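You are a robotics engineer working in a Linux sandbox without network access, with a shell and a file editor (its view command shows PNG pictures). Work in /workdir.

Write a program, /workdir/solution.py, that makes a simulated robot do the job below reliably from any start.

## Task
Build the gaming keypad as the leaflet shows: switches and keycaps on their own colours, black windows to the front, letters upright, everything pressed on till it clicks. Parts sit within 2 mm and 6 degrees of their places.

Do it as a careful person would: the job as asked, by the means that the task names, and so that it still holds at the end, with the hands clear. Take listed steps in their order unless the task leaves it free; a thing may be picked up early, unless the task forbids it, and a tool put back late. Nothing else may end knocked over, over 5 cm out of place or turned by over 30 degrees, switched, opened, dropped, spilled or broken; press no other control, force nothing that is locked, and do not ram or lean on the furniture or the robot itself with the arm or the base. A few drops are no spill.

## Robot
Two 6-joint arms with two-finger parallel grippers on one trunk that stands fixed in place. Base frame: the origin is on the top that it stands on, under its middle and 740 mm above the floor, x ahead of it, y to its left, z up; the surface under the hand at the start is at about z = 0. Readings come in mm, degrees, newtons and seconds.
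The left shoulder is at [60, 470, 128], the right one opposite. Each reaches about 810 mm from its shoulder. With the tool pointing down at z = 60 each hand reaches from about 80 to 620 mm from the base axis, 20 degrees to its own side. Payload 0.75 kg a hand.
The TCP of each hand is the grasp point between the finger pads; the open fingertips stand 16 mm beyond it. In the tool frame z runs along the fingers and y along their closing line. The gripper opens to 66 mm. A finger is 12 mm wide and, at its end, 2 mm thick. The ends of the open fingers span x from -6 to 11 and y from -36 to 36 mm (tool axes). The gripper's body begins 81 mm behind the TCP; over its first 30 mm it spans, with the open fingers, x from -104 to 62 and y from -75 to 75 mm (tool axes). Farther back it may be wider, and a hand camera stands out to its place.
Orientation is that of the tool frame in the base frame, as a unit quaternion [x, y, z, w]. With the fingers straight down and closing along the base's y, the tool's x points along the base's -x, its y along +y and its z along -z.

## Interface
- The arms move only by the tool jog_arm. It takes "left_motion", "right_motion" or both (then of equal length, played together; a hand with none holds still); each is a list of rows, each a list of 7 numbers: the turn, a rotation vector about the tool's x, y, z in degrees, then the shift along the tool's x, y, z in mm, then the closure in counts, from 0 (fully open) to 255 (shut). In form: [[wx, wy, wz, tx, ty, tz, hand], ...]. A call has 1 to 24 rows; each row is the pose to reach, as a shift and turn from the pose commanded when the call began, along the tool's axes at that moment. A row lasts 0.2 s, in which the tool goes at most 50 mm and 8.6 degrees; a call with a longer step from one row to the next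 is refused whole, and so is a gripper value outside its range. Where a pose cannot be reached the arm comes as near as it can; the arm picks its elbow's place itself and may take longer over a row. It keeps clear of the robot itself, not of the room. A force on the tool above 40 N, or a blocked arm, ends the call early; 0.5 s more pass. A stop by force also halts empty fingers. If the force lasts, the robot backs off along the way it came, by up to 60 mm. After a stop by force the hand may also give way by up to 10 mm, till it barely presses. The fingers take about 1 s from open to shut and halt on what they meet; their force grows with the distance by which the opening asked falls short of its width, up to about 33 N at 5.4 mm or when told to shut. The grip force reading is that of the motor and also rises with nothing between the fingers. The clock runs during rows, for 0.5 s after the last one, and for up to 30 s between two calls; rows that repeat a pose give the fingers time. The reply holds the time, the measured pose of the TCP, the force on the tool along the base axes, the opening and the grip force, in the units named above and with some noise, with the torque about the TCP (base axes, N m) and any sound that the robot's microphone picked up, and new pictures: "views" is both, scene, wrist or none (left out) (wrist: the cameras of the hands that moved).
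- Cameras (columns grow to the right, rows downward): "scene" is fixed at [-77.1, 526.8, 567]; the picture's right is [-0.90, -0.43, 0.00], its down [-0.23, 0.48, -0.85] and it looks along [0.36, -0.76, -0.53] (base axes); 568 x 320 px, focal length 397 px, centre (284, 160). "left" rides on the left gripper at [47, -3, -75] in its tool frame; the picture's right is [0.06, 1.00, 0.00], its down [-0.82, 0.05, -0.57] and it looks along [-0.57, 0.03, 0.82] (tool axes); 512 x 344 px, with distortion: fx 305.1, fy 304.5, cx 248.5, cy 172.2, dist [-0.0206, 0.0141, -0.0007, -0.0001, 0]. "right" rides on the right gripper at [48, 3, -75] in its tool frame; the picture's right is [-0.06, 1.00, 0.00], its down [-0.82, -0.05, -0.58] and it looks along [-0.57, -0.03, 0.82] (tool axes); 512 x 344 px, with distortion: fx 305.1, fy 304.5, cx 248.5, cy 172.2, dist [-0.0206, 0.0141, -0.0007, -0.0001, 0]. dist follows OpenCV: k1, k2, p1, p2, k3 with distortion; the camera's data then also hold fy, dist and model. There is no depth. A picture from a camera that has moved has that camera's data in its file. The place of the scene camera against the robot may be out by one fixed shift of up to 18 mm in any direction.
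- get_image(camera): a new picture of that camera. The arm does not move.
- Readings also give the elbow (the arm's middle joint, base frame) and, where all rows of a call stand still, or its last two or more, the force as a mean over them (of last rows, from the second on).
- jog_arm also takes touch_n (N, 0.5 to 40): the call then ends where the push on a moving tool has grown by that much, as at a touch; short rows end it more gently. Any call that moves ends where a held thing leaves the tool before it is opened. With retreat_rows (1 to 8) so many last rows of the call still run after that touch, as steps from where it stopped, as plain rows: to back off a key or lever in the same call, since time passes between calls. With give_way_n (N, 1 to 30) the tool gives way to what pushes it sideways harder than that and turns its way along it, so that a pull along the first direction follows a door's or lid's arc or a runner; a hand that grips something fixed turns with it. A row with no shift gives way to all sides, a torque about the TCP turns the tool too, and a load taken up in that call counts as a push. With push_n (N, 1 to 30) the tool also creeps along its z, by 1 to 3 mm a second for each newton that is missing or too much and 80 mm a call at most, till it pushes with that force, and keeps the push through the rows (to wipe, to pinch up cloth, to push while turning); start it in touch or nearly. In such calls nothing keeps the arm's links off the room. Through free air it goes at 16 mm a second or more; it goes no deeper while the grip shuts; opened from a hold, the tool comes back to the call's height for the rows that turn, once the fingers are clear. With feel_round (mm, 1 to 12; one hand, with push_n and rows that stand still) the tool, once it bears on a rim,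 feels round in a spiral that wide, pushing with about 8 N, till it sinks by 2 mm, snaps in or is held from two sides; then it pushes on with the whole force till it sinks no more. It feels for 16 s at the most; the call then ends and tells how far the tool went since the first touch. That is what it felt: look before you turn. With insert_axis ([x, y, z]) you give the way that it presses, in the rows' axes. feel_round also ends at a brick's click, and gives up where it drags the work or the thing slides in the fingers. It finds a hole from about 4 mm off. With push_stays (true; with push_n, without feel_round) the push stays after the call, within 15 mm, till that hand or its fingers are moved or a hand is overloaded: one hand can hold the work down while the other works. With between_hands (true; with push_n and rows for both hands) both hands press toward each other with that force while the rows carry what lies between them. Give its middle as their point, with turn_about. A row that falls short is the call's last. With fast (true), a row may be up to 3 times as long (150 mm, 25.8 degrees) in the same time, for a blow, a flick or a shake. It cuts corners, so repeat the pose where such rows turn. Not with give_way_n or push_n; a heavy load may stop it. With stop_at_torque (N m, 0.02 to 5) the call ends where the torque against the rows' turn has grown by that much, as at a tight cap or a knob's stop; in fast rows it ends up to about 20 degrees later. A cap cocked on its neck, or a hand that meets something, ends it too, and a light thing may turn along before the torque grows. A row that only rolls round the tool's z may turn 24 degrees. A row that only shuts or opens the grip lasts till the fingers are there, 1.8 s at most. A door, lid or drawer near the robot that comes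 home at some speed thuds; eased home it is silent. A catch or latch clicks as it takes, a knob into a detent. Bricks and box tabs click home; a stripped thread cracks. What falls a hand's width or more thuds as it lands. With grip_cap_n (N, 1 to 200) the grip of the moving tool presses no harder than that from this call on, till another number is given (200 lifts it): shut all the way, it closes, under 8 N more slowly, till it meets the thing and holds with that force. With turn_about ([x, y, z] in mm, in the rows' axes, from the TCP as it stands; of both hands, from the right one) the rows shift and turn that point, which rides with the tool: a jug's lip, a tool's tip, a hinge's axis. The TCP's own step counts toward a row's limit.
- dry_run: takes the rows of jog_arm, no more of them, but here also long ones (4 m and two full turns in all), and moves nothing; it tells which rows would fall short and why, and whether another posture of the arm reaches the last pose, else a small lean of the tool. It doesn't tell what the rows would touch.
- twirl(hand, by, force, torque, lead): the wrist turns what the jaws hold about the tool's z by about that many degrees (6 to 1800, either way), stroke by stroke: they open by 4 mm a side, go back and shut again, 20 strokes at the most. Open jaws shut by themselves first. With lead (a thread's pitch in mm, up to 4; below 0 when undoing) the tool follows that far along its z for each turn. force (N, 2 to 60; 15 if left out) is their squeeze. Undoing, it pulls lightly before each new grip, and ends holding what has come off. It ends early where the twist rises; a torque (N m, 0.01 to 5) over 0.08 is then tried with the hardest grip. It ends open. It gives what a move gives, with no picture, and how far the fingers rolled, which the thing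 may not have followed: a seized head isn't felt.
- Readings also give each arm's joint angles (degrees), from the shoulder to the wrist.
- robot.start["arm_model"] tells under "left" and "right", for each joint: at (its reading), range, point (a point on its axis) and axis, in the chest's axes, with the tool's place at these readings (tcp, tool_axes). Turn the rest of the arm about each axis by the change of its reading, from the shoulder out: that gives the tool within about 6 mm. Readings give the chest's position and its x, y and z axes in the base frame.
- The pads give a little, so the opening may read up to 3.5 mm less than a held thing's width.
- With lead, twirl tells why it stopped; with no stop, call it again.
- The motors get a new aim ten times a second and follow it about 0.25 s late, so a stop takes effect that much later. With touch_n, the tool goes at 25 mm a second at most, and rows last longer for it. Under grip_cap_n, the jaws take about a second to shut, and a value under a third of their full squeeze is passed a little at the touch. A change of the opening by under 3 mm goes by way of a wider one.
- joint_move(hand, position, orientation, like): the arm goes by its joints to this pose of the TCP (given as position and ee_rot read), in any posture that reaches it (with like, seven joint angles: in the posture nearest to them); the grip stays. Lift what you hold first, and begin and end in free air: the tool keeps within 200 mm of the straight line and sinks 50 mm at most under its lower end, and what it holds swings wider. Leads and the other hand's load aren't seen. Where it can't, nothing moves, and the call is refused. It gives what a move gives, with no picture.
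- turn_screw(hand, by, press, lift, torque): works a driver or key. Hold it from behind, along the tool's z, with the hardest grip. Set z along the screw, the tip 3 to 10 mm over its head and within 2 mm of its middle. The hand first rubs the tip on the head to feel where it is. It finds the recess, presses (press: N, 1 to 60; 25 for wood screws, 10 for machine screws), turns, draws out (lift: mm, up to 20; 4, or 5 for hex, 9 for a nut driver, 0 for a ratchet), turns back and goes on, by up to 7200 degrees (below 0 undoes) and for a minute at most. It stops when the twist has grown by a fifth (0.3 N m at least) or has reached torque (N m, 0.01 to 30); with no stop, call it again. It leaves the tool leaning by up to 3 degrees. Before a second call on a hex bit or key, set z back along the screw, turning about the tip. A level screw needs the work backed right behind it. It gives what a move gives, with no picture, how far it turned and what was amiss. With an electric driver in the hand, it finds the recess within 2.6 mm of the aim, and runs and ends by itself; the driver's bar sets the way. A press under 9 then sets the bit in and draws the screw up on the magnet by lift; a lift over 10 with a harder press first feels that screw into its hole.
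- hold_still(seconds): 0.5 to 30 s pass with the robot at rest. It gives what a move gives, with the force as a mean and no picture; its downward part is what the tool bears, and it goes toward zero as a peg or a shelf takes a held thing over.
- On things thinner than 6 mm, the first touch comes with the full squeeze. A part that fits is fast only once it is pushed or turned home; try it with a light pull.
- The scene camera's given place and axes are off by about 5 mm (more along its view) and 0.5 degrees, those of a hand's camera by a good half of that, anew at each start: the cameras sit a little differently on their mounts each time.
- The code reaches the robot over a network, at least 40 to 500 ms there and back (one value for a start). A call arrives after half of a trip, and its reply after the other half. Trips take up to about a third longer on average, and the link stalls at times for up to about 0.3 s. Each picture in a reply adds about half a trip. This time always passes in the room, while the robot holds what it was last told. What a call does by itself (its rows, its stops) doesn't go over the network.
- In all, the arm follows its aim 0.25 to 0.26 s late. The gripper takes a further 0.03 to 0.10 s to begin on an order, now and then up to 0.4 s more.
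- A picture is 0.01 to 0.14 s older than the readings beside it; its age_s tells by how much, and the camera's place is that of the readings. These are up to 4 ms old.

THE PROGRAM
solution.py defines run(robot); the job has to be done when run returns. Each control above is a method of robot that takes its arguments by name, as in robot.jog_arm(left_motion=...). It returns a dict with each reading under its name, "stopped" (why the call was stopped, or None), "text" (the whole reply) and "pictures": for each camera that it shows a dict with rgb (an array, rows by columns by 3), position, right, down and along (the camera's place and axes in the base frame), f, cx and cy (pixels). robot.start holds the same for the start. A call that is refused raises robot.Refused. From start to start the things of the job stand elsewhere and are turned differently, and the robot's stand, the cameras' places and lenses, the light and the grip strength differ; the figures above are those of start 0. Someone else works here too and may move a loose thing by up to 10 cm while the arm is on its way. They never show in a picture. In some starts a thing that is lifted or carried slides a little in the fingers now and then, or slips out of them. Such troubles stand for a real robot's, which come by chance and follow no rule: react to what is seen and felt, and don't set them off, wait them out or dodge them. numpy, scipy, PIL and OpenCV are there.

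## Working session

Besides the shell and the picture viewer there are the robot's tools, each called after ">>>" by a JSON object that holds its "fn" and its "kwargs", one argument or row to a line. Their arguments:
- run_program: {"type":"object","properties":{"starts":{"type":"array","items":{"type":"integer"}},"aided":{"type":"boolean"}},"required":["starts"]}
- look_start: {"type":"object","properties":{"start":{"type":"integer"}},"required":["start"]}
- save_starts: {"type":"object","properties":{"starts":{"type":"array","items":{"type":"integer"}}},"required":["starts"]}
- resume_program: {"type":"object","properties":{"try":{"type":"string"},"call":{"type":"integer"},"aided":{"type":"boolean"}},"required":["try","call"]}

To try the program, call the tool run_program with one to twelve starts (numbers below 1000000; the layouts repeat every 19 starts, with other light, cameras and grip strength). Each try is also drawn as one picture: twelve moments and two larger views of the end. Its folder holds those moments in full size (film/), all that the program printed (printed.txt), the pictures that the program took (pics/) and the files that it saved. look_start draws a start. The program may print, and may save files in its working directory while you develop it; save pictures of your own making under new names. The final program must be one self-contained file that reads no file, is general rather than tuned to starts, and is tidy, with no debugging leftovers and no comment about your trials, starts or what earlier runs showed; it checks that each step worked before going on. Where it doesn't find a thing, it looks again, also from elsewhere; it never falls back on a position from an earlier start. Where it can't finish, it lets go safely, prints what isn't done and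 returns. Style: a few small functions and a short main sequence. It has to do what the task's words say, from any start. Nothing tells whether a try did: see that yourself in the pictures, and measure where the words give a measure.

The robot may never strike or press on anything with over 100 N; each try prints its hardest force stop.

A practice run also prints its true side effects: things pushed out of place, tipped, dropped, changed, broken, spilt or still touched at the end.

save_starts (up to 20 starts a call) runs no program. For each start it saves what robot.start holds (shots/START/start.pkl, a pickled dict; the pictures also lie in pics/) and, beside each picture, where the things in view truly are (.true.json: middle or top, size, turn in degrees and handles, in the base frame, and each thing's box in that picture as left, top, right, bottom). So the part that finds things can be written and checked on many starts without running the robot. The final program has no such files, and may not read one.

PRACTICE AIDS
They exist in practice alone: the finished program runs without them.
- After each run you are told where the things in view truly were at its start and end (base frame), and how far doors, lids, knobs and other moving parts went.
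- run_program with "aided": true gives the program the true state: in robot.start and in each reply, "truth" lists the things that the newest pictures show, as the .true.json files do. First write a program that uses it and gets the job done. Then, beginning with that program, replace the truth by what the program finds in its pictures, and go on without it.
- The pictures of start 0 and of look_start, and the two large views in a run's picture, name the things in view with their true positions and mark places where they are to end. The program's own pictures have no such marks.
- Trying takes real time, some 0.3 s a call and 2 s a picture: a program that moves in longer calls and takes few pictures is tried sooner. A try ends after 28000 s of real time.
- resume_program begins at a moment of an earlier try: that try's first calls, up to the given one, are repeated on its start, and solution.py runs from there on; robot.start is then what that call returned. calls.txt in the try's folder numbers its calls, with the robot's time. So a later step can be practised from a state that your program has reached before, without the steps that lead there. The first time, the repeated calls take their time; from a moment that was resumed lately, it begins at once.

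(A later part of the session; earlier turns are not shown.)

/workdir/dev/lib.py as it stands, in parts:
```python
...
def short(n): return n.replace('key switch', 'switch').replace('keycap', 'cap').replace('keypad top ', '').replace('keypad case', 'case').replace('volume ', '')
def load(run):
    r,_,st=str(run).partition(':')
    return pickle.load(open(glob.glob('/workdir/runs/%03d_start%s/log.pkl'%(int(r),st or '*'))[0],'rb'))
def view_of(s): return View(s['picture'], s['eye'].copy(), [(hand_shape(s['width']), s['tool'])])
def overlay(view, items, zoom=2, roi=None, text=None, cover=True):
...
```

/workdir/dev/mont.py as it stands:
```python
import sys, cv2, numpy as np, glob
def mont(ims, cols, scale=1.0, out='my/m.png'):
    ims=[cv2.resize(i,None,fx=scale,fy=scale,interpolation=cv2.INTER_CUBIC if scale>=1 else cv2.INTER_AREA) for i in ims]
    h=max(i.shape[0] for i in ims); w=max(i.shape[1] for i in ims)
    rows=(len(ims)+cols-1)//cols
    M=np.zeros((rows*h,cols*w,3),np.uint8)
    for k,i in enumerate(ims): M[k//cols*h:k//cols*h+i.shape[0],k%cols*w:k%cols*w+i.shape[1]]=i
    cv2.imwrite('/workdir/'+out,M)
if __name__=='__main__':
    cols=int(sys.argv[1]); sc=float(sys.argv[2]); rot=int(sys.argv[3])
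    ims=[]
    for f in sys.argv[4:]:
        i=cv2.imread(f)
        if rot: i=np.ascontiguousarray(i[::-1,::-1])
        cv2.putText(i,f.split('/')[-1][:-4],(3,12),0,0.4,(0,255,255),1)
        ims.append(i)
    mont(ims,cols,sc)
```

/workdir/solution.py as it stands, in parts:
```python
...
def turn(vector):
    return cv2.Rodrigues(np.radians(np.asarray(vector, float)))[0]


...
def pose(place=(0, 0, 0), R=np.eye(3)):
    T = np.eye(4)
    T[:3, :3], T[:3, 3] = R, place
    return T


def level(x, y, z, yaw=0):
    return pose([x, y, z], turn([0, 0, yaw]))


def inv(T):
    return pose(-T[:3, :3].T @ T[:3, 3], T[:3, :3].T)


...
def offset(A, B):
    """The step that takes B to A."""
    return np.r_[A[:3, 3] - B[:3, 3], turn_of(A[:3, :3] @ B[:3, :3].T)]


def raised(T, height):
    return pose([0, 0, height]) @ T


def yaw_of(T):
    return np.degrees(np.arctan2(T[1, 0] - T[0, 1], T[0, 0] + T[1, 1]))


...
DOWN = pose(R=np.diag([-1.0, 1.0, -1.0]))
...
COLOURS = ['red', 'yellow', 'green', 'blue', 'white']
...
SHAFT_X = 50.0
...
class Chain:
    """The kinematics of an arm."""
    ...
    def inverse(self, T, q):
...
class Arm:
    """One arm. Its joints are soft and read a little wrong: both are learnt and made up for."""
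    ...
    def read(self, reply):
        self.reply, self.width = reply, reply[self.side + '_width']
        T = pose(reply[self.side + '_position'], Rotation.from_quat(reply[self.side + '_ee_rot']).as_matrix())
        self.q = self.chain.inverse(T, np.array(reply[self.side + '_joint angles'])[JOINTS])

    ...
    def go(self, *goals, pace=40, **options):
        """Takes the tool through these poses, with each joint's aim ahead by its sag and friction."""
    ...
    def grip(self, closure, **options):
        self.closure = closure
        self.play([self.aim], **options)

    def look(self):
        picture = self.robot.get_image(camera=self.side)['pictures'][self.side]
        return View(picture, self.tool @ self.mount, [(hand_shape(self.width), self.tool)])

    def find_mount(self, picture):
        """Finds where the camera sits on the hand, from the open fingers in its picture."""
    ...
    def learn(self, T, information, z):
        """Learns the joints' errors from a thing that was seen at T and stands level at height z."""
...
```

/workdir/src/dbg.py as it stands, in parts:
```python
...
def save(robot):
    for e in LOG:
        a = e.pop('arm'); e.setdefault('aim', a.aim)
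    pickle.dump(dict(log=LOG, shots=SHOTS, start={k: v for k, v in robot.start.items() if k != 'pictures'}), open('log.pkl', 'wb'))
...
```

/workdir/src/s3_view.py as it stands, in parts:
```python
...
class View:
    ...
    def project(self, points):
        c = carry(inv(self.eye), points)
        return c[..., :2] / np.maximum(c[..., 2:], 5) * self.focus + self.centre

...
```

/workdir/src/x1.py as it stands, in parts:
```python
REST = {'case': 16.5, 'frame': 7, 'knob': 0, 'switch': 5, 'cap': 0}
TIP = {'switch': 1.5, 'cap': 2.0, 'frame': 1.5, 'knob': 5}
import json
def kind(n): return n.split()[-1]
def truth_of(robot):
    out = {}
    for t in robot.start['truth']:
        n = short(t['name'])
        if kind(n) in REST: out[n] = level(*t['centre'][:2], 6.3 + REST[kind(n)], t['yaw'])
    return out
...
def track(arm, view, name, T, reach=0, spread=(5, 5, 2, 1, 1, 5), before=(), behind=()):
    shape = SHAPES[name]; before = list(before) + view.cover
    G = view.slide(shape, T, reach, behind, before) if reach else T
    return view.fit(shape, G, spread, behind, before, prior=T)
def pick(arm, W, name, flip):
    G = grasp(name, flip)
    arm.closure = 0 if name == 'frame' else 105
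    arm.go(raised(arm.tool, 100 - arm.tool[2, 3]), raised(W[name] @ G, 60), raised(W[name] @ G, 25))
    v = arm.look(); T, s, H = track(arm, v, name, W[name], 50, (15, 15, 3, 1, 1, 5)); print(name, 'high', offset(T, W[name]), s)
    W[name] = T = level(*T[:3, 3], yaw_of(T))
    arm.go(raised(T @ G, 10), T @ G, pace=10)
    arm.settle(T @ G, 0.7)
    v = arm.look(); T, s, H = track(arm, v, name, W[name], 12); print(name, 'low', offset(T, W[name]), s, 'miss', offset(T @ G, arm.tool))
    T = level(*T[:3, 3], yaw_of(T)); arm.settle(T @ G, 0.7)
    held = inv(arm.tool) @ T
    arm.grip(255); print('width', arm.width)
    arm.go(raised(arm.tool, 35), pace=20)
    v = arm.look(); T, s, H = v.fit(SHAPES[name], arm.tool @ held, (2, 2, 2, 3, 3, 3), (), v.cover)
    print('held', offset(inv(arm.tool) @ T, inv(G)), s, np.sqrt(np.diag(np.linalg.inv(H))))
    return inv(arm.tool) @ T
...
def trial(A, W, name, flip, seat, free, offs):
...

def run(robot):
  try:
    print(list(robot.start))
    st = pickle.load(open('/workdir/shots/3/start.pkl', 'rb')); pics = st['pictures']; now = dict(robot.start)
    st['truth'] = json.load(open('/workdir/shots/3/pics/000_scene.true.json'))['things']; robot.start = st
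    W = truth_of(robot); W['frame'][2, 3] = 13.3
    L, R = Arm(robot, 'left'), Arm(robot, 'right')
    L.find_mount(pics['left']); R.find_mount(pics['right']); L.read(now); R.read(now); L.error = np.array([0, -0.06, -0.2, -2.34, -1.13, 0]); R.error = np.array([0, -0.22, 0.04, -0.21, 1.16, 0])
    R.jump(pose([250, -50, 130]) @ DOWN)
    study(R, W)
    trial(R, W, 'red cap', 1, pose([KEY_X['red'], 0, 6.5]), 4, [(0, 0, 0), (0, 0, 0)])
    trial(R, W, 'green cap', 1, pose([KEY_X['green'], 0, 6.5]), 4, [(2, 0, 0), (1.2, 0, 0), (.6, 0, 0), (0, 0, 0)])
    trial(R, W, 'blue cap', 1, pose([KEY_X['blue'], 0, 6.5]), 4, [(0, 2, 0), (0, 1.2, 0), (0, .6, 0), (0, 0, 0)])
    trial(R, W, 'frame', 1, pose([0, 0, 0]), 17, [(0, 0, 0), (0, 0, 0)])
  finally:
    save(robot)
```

```bash
cd /workdir; python3 - <<'E'
s=open('src_old/x1.py').read()
s=s[:s.index('def run(robot):')]
s=s.replace("TIP = {'switch': 1.5, 'cap': 2.0, 'frame': 1.5, 'knob': 5}","TIP = {'switch': 1.5, 'cap': 2.0, 'frame': 1.5, 'knob': 6, 'case': -9}")
s=s.replace("6.3 + REST[kind(n)]","t['foot_top_z'][0] + .3 + REST[kind(n)]").replace("0 if name == 'frame' else 105","0 if name in ('frame', 'case') else 105")
s+='''
def run(robot):
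  try:
    W = truth_of(robot)
    L, R = Arm(robot, 'left'), Arm(robot, 'right')
    L.find_mount(robot.start['pictures']['left']); R.find_mount(robot.start['pictures']['right'])
    R.go(level(230, -330, 200) @ DOWN)
    if W['case'][1, 3] > 200:
        L.error = np.array([0, 0, 0, 0, 0, 0.]); L.go(raised(W['case'] @ DOWN, 90))
        v = L.look(); T, s, H = track(L, v, 'case', W['case'], 60, (15, 15, 10, 4, 4, 4)); rel = inv(L.tool) @ T; L.learn(T, H, 16.7); W['case'] = L.tool @ rel
        held = pick(L, W, 'case', 0)
        G = level(125, -10, 17, -90)
        L.go(raised(G @ inv(held), 40), pace=20); L.go(raised(G @ inv(held), 8), G @ inv(held), pace=5); print(L.reply['left_wrist_force'], offset(L.tool @ held, G))
        L.grip(0); L.go(raised(L.tool, 80)); L.go(level(230, 330, 200) @ DOWN); W['case'] = G
        R.go(raised(G @ DOWN, 90))
        for k in range(2):
            v = R.look(); T, s, H = track(R, v, 'case', W['case'], 60, (15, 15, 10, 4, 4, 4)); rel = inv(R.tool) @ T; R.learn(T, H, 16.7); W['case'] = R.tool @ rel; print(s, R.error)
        W['knob'] = level(*W['knob'][:3, 3], -90)
        trial(R, W, 'knob', 1, pose([SHAFT_X, 0, 8.5]), 9, [(0, 0, 0), (0, 0, 0), (.8, 0, 0), (-.8, 0, 0)])
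        R.go(raised(R.tool, 80))
    else:
        for A, k, flip in ((L, 'switch', 0), (R, 'cap', 1)):
            A.go(raised(W['frame'] @ level(0, 0, 0, 180 * flip) @ DOWN, 90))
            v = A.look(); T, s, H = track(A, v, 'frame', W['frame'], 60, (15, 15, 10, 4, 4, 4)); A.learn(T, H, 13.3)
            for j, c in enumerate(COLOURS):
                n = c + ' ' + k
                P = W[n].copy(); f = (j % 2) if abs(yaw_of(P) + 90) < 20 else 0
                held = pick(A, W, n, flip if abs(yaw_of(P) + 90) < 20 else int(abs(yaw_of(P) - (-90 if A is L else 90)) > 90))
                lean = (0, 0, 30, 42, -30)[j]
                spot = level(130, (200 if A is L else -100) + (j - 2) * 50, (60, 45, 50, 60, 60)[j], -40 if A is L else 40) @ DOWN @ pose(R=turn([0 if j != 2 else 25, lean, 0]))
                A.go(raised(spot, 30), spot); A.grip(0)
                for yaw in (-40, 60):
                    A.go(level(*(spot @ [3, 0, 12, 1])[:2], 55, yaw if A is L else -yaw) @ DOWN); A.look()
            A.go(level(230, 330 if A is L else -330, 200) @ DOWN)
  finally:
    save(robot)
'''
open('src_old/x4.py','w').write(s)
E
cd src_old; cat s[0-4]*.py dbg.py x4.py > ../solution.py; cd ..; python3 - <<'E'
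exec(open('dev/lib.py').read())
st=pickle.load(open('shots/3/start.pkl','rb')); c=Chain(st,'left'); print(c.range)
for z in (25,45,85,130,190):
    print(z,[ (r,int(c.inverse(level(60+r*.3,470-r*.954,z,-90)@DOWN,np.array([70,20,60,0,100,0.]))[2])) for r in (150,200,300,500,540,560,570,580,590,600)])
for r in (150,200,250): print(c.inverse(level(60+r*.3,470-r*.954,25,-90)@DOWN,np.array([70,20,60,0,100,0.])))
E
```

```text
[[-175.  175.]
 [-104.   70.]
 [   2.  178.]
 [-175.  175.]
 [-105.  126.]
 [-175.  175.]]
25 [(150, 156), (200, 148), (300, 128), (500, 76), (540, 61), (560, 51), (570, 45), (580, 39), (590, 29), (600, 13)]
45 [(150, 154), (200, 146), (300, 127), (500, 75), (540, 59), (560, 49), (570, 43), (580, 36), (590, 24), (600, 28)]
85 [(150, 149), (200, 141), (300, 123), (500, 71), (540, 54), (560, 43), (570, 36), (580, 25), (590, -6), (600, 30)]
130 [(150, 142), (200, 135), (300, 117), (500, 65), (540, 47), (560, 32), (570, 18), (580, -8), (590, 24), (600, 23)]
190 [(150, 131), (200, 125), (300, 109), (500, 53), (540, 26), (560, 19), (570, 20), (580, 19), (590, 20), (600, 20)]
[ 72.57 -25.08 156.94  -0.02  48.19 -17.46]
[ 72.56 -14.09 148.18  -0.02  45.96 -17.46]
[ 72.56  -4.97 138.68  -0.02  46.34 -17.47]
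```

>>> {"fn": "run_program", "kwargs": {
  "starts": [9,3,18],
  "aided": true
}}

```text
start 9: the program ran to its end; ended at 95 s after 62 calls; force stops 0; side effects: none; picture: runs/015_start9/film.png
truly, at the start (base frame, mm): keypad case middle [88.0, 208.0, 17.0], turned -59.0 degrees; red key switch middle [223.0, 304.0, 14.0], turned -94.0 degrees; yellow key switch middle [268.0, 292.0, 14.0], turned 75.0 degrees; green key switch middle [217.0, 214.0, 14.0], turned -94.0 degrees; blue key switch middle [273.0, 214.0, 14.0], turned -130.0 degrees; white key switch middle [220.0, 259.0, 14.0], turned -94.0 degrees; red keycap middle [248.0, -31.0, 11.0], turned -94.0 degrees; yellow keycap middle [203.0, -5.0, 11.0], turned -94.0 degrees; green keycap middle [245.0, -75.0, 11.0], turned -94.0 degrees; blue keycap middle [197.0, -95.0, 11.0], turned -94.0 degrees; white keycap middle [200.0, -50.0, 11.0], turned -94.0 degrees; keypad top frame middle [309.0, 98.0, 17.0], turned -94.0 degrees; volume knob middle [191.0, -181.0, 8.0], turned -80.0 degrees; small beige work board middle [265.0, 101.0, 7.0], turned -94.0 degrees; keypad leaflet middle [502.0, 23.0, 133.0], turned -84.0 degrees; red t-shirt middle [463.0, 463.0, 44.0]
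truly, at the end (base frame, mm): keypad case middle [125.0, -8.0, 17.0], turned -90.0 degrees; red key switch middle [223.0, 304.0, 14.0], turned -94.0 degrees; yellow key switch middle [268.0, 292.0, 14.0], turned 75.0 degrees; green key switch middle [217.0, 214.0, 14.0], turned -94.0 degrees; blue key switch middle [273.0, 214.0, 14.0], turned -130.0 degrees; white key switch middle [220.0, 259.0, 14.0], turned -94.0 degrees; red keycap middle [248.0, -31.0, 11.0], turned -94.0 degrees; yellow keycap middle [203.0, -5.0, 11.0], turned -94.0 degrees; green keycap middle [245.0, -75.0, 11.0], turned -94.0 degrees; blue keycap middle [197.0, -95.0, 11.0], turned -94.0 degrees; white keycap middle [200.0, -50.0, 11.0], turned -94.0 degrees; keypad top frame middle [309.0, 98.0, 17.0], turned -94.0 degrees; volume knob middle [125.0, -58.0, 32.0], turned -81.0 degrees; small beige work board middle [265.0, 101.0, 7.0], turned -94.0 degrees; red t-shirt middle [463.0, 463.0, 44.0]; keypad leaflet middle [502.0, 23.0, 133.0], turned -84.0 degrees
case high [-1.05 -0.51  0.63  0.34 -0.5  -0.12] 0.7513064895717767
case low [-0.36 -0.11 -0.81  0.17 -0.31 -0.05] 0.7378462993478371 miss [-0.93 -0.4  -0.38  0.27 -0.12  0.46]
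width 47.9
held [ 2.57  0.04  0.47 -0.11  0.11 -0.13] 0.738130534911984 [0.02 0.03 0.06 0.09 0.13 0.03]
[-0.2, 3.7, 10.2] [ 2.12  4.09  2.04  1.09 -0.29 -0.09]
0.8201105353960906 [ 0.   -0.1  -0.05 -2.72  0.13 -0.  ]
0.8200969722247335 [ 0.   -0.08 -0.06 -2.97 -0.04  0.  ]
knob high [ 5.14 -6.2  -3.38 -1.51 -0.   -1.46] 0.643556609749728
knob low [ 0.26  1.33  1.88  0.69  0.89 -0.41] 0.6442780061166128 miss [1.06 0.64 2.2  0.56 0.95 0.1 ]
width 19.2
held [ 1.82  0.64 -0.62 -2.61  0.51  1.81] 0.4386664335836867 [0.12 0.2  0.78 2.68 1.13 2.  ]
 #9 case moved [ 4.49  0.37  0.   -0.02 -0.36 -0.14] 0.71 slip [ 1.05 -0.69 -1.52] 0.83 rel [ 3.57 -3.6  19.23  2.25 -0.99  0.67]
== try (0, 0, 0)
[-0.37  0.12 -0.55  0.06  0.03  0.13]
 #10 case moved [-0.19 -0.02  0.11  0.01  0.25  0.  ] 0.71 slip [ 0.12 -0.03 -0.37] 0.77 rel [ 0.2   0.5  11.81  0.64  0.59 -0.08]
[-0.63 -1.17 -2.37 -0.04  0.05  0.04]
8 [-1.32  1.    8.88  0.1   0.13 -0.  ] [-0.5, -1.8, 3.3]
5 [-1.09  0.64  8.39  0.18  0.06 -0.09] [0.3, -2.9, 8.2]
f 5 [-0.71  0.29  7.51  0.19 -0.11  0.08] [-0.4, -1.3, 3.0] 19.2
f 9 [ 0.11  0.32  2.84  0.12 -0.51  0.02] [0.0, 1.2, 1.1] 19.2
   ! right 87.1 None snap
f 14 [ 0.46  0.04 -0.24  0.12 -0.67  0.04] [-0.3, 1.1, 10.5] 19.2
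 #11 case moved [ 0.03 -0.07  0.14 -0.14 -0.   -0.04] 0.67 slip [-0.07 -0.09 -0.01] 0.75 rel [ 0.34  0.13 -0.49  0.88  0.07  0.66]
end [ 0.89 -0.05  2.29  0.68  4.51  3.1 ] 0.6850346618258053 0.8322903868092825

start 3: the program ran to its end; ended at 240 s after 180 calls; force stops 0; side effects: none; picture: runs/015_start3/film.png
truly, at the start (base frame, mm): keypad case middle [243.0, 56.0, 23.0], turned -89.0 degrees; red key switch middle [222.0, 255.0, 14.0], turned -89.0 degrees; yellow key switch middle [269.0, 233.0, 14.0], turned -89.0 degrees; green key switch middle [224.0, 165.0, 14.0], turned -89.0 degrees; blue key switch middle [270.0, 188.0, 14.0], turned -89.0 degrees; white key switch middle [208.0, 214.0, 14.0], turned -9.0 degrees; red keycap middle [277.0, -76.0, 11.0], turned -89.0 degrees; yellow keycap middle [228.0, -42.0, 11.0], turned 96.0 degrees; green keycap middle [278.0, -121.0, 11.0], turned -89.0 degrees; blue keycap middle [231.0, -145.0, 11.0], turned -89.0 degrees; white keycap middle [213.0, -105.0, 11.0], turned -148.0 degrees; keypad top frame middle [325.0, 57.0, 17.0], turned -89.0 degrees; volume knob middle [280.0, 150.0, 14.0], turned 176.0 degrees; small beige work board middle [281.0, 56.0, 7.0], turned -89.0 degrees; keypad leaflet middle [528.0, 74.0, 133.0], turned -96.0 degrees; red t-shirt middle [463.0, 413.0, 44.0]
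truly, at the end (base frame, mm): keypad case middle [243.0, 56.0, 23.0], turned -89.0 degrees; red key switch middle [123.0, 98.0, 8.0], turned -41.0 degrees; yellow key switch middle [124.0, 148.0, 8.0], turned -40.0 degrees; blue key switch middle [125.0, 249.0, 8.0], turned 140.0 degrees; white key switch middle [184.0, 245.0, 8.0], turned 157.0 degrees; red keycap middle [134.0, -199.0, 5.0], turned -142.0 degrees; yellow keycap middle [133.0, -149.0, 5.0], turned 42.0 degrees; green keycap middle [134.0, -126.0, 9.0], turned 56.0 degrees; blue keycap middle [57.0, -110.0, 5.0], turned -143.0 degrees; white keycap middle [149.0, 8.0, 5.0], turned -144.0 degrees; keypad top frame middle [325.0, 57.0, 17.0], turned -89.0 degrees; volume knob middle [280.0, 150.0, 14.0], turned 176.0 degrees; blue plug middle [229.0, -456.0, 6.0], turned 90.0 degrees; blue plug middle [229.0, -496.0, 6.0], turned 90.0 degrees; yellow plug middle [229.0, -532.0, 6.0], turned 90.0 degrees; blue power lead middle [371.0, -476.0, 3.0]
0.08 -0.33] 0.6818683916337909 miss [ 0.83  0.19  2.4  -0.78 -0.21 -0.2 ]
width 14.0
held [ 0.18 -0.01 -1.15  0.99 -0.96 -0.85] 0.5599903497181263 [0.09 0.15 0.37 0.64 0.82 0.56]
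green switch high [5.99 3.58 0.11 0.21 0.86 1.1 ] 0.7945120585663298
green switch low [ 0.37  0.12  0.15  0.46  1.23 -0.46] 0.7472134275093459 miss [ 0.57  0.01  0.3   0.44  0.98 -0.45]
width 13.9
held [-0.77  0.26 -0.71 -0.91  1.18 -0.39] 0.7645756710691671 [0.08 0.14 0.31 0.46 0.7  0.48]
blue switch high [6.06 3.93 1.04 0.32 0.75 0.57] 0.7809447802979174
blue switch low [ 0.6  -0.06 -0.11  0.37  0.9   0.17] 0.7835104655738668 miss [ 1.47 -0.32  0.56  0.54  0.79  0.37]
width 14.3
held [-0.63  0.08  1.78  0.62 -4.7   0.02] 0.7255657161260071 [0.08 0.14 0.34 0.49 0.63 0.5 ]
white switch high [ 5.03  3.37  1.14  0.51 -0.59 -0.4 ] 0.8216831545112632
white switch low [ 0.17 -0.16  0.63 -0.11 -0.38  0.13] 0.8304927543637982 miss [-0.06 -0.57  0.93 -0.15 -0.26  0.13]
width 13.9
held [0.08 0.11 0.93 0.15 0.02 0.1 ] 0.8637549382258928 [0.22 0.08 0.51 0.81 0.87 0.62]
red cap high [-6.47 -2.04 -0.51 -1.76 -0.02  2.45] 0.8083734982715038
red cap low [-0.04  0.13  0.69 -2.58  0.2   0.54] 0.8031677142295504 miss [-0.28  1.34  0.14 -2.35  0.37  0.71]
width 17.3
held [-1.39 -0.1  -1.6   0.18  3.98  0.41] 0.8603355022264327 [0.06 0.15 0.24 0.6  0.49 0.32]
yellow cap high [-6.03 -2.47  0.09 -0.92 -0.23  2.12] 0.7523891625267715
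yellow cap low [-0.07  0.03  0.15 -1.68  0.7   0.41] 0.6905560707087415 miss [ 0.71  1.58  1.47 -1.74  0.57  0.6 ]
width 16.4
held [-0.17 -0.24  1.95  0.33  2.12  0.25] 0.7061800215568814 [0.13 0.17 0.3  0.78 1.22 0.74]
green cap high [-6.93 -2.22 -0.51 -0.45  0.09  2.24] 0.7981750946862204
green cap low [ 0.38  0.08  0.56 -1.86 -1.15 -0.7 ] 0.7685771632273242 miss [ 0.33  0.51  1.14 -2.   -1.06 -0.8 ]
width 17.4
held [ 0.81 -0.19  0.55  0.59  2.27 -0.  ] 0.8205901123935266 [0.08 0.14 0.26 0.8  0.57 0.41]
blue cap high [-6.12 -2.38 -0.87 -0.35  0.96  2.54] 0.8448520593686201
blue cap low [ 0.01 -0.36  0.8  -1.24  0.81  0.23] 0.7982486065255342 miss [-0.44  0.11  0.82 -1.29  0.86  0.45]
width 17.5
held [-0.86  0.01  0.17 -2.4   1.69 -0.6 ] 0.8263710126718533 [0.08 0.14 0.25 0.66 0.6  0.39]
white cap high [-6.01 -3.36  0.67 -0.11  0.25  2.49] 0.8986553412347963
white cap low [-0.39 -0.16  0.68 -0.4   1.2   0.18] 0.809984200895445 miss [-0.17  0.14  1.17 -0.27  1.05  0.35]
width 16.4
held [ 0.02 -0.09  1.56  0.04  4.48  0.49] 0.8496770503320028 [0.14 0.12 0.28 0.72 0.87 0.43]

start 18: the program ran to its end; ended at 276 s after 194 calls; force stops 0; side effects: none; picture: runs/015_start18/film.png
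truly, at the start (base frame, mm): keypad case middle [112.0, -28.0, 17.0], turned -99.0 degrees; red key switch middle [223.0, 309.0, 14.0], turned -91.0 degrees; yellow key switch middle [270.0, 285.0, 14.0], turned -91.0 degrees; green key switch middle [222.0, 219.0, 14.0], turned -91.0 degrees; blue key switch middle [269.0, 240.0, 14.0], turned -91.0 degrees; white key switch middle [223.0, 264.0, 14.0], turned -91.0 degrees; red keycap middle [266.0, -24.0, 11.0], turned -91.0 degrees; yellow keycap middle [219.0, -1.0, 11.0], turned -91.0 degrees; green keycap middle [265.0, -69.0, 11.0], turned -91.0 degrees; blue keycap middle [218.0, -91.0, 11.0], turned -91.0 degrees; white keycap middle [219.0, -46.0, 11.0], turned -91.0 degrees; keypad top frame middle [320.0, 108.0, 17.0], turned -91.0 degrees; volume knob middle [127.0, -186.0, 8.0], turned -159.0 degrees; keypad leaflet middle [523.0, 132.0, 133.0], turned -91.0 degrees; small beige work board middle [276.0, 108.0, 7.0], turned -91.0 degrees; blue plug middle [229.0, -406.0, 6.0], turned 90.0 degrees
truly, at the end (base frame, mm): keypad case middle [111.0, -28.0, 17.0], turned -100.0 degrees; red key switch middle [122.0, 94.0, 8.0], turned -76.0 degrees; yellow key switch middle [120.0, 161.0, 8.0], turned -39.0 degrees; green key switch middle [246.0, 123.0, 14.0], turned -80.0 degrees; blue key switch middle [35.0, 357.0, 7.0], turned -161.0 degrees; white key switch middle [133.0, 303.0, 8.0], turned -36.0 degrees; red keycap middle [150.0, -225.0, 9.0], turned -170.0 degrees; yellow keycap middle [155.0, -160.0, 5.0], turned -140.0 degrees; green keycap middle [132.0, -105.0, 5.0], turned -142.0 degrees; blue keycap middle [98.0, -55.0, 21.0], turned -23.0 degrees; white keycap middle [135.0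, 17.0, 21.0], turned -137.0 degrees; keypad top frame middle [319.0, 108.0, 17.0], turned -91.0 degrees; volume knob middle [127.0, -186.0, 8.0], turned -159.0 degrees; blue plug middle [229.0, -406.0, 6.0], turned 90.0 degrees; blue plug middle [229.0, -446.0, 6.0], turned 90.0 degrees; yellow plug middle [229.0, -482.0, 6.0], turned 90.0 degrees
.1  -0.43]
width 13.8
held [ 0.77  0.15 -0.35 -2.31  0.28 -0.16] 0.6300569829504908 [0.08 0.13 0.32 0.52 0.79 0.51]
green switch high [-14.34 -14.77  -0.97  -0.1    0.05   0.87] 0.043818183722024284
green switch low [ 0.93  3.36  0.13  0.01 -0.14 -1.55] 0.04466458082450794 miss [ 0.42  3.04 -0.26 -0.01 -0.25 -2.12]
width 0.1
held [ 0.12  0.74  1.44  0.29 -0.04  0.99] 0.13155597868731772 [0.2  0.7  2.   3.1  3.41 1.82]
blue switch high [ 4.86 -6.35  5.83 -0.24 -1.06 -5.55] 0.7822700228305766
blue switch low [-0.84 -0.27 -0.33  0.77 -0.52 -1.33] 0.7107488757880088 miss [-2.13 -0.68 -0.66  0.8  -0.31 -0.92]
width 13.9
held [-0.7   0.03 -0.25 -1.43  1.21  0.89] 0.7638215090209726 [0.07 0.13 0.29 0.43 0.63 0.46]
white switch high [-12.13  -6.26   5.65  -0.23   0.42  -5.04] 0.25841189432143075
white switch low [-1.31  0.01  3.17  0.43  0.39  0.32] 0.1590385673883233 miss [-6.1   0.77  0.57  1.12  1.34  0.16]
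width 3.1
held [ 0.35  3.55  1.31  0.24 -0.57 -1.27] 0.32818636319599803 [0.21 0.45 1.1  1.46 1.61 2.14]
red cap high [-10.28 -10.92   1.58  -2.1    1.46  -1.14] 0.771832637844908
red cap low [ 0.96  0.47 -0.11 -2.92  1.45  0.88] 0.7884702608237185 miss [ 0.99  1.53 -0.97 -2.65  1.53  1.02]
width 17.4
held [-0.2   0.04  0.26 -3.15  4.97 -0.02] 0.8429396257117934 [0.06 0.12 0.23 0.58 0.52 0.31]
yellow cap high [ -8.78 -11.78   2.75  -1.94  -0.03  -1.05] 0.6370894498027695
yellow cap low [ 1.16  0.23  0.37 -1.51  0.66  0.44] 0.6092744872461032 miss [ 0.65  1.39  0.42 -1.41  0.76  0.36]
width 16.1
held [-1.13 -0.03  2.64 -2.05  4.31 -0.44] 0.6428980323499206 [0.11 0.17 0.34 0.78 1.14 0.54]
green cap high [-10.7   -9.72  -1.08   1.28   1.65  -1.07] 0.7172188558397261
green cap low [ 1.51 -0.34  1.73 -2.21  0.51  0.3 ] 0.7836784811930487 miss [ 2.01 -0.29  1.16 -2.4   0.47  0.43]
width 17.2
held [-1.22 -2.24 -1.47 -9.    4.81 -3.79] 0.4348657377321078 [0.16 0.17 0.3  1.19 0.97 0.65]
blue cap high [-10.15 -11.37   1.11  -0.78   2.4   -0.76] 0.8086255222078232
blue cap low [ 1.14  0.87 -0.68 -2.05  1.08 -0.22] 0.7091131315799105 miss [ 1.12  2.13 -0.89 -2.03  1.15 -0.32]
width 17.4
held [ 0.5  -0.02 -1.42 -4.01  1.72 -0.57] 0.843381687049777 [0.07 0.11 0.24 0.56 0.57 0.36]
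white cap high [ -9.84 -10.79   1.03   1.39   1.74   0.18] 0.7907072204765775
white cap low [ 0.9  -0.11  0.51 -1.7   1.29  0.12] 0.7364071445220945 miss [ 1.07  0.15  0.9  -1.55  1.11  0.38]
width 17.5
held [ 1.4   0.02 -0.96 -3.41  3.76 -0.45] 0.8255351885930353 [0.07 0.14 0.27 0.76 0.58 0.36]
```

```bash
cd /workdir; cat > dev/t3.py <<'E'
exec(open('dev/lib.py').read())
ims=[]
for r in ('15:3','15:18'):
    S=load(r)['shots']
    for i,s in enumerate(S):
        if s['fits'] or abs(s['tool'][2,3]-55)>8: continue
        v=view_of(s)
        for t in s['truth'] or []:
            n=short(t['name'])
            if n.split()[-1] in('switch','cap') and t['tilt']>8:
                uv=v.project(np.array(t['centre']))
                if 20<uv[0]<490 and 20<uv[1]<325 and v.open[int(uv[1]),int(uv[0])]:
                    ims.append(overlay(v,[],2.5,(*uv,45),f"{r[3:]}#{i} {n} {t['tilt']} z{t['centre'][2]}"))
print(len(ims)); mont(ims[:24],8)
E
python3 dev/t3.py
```

```text
26
```

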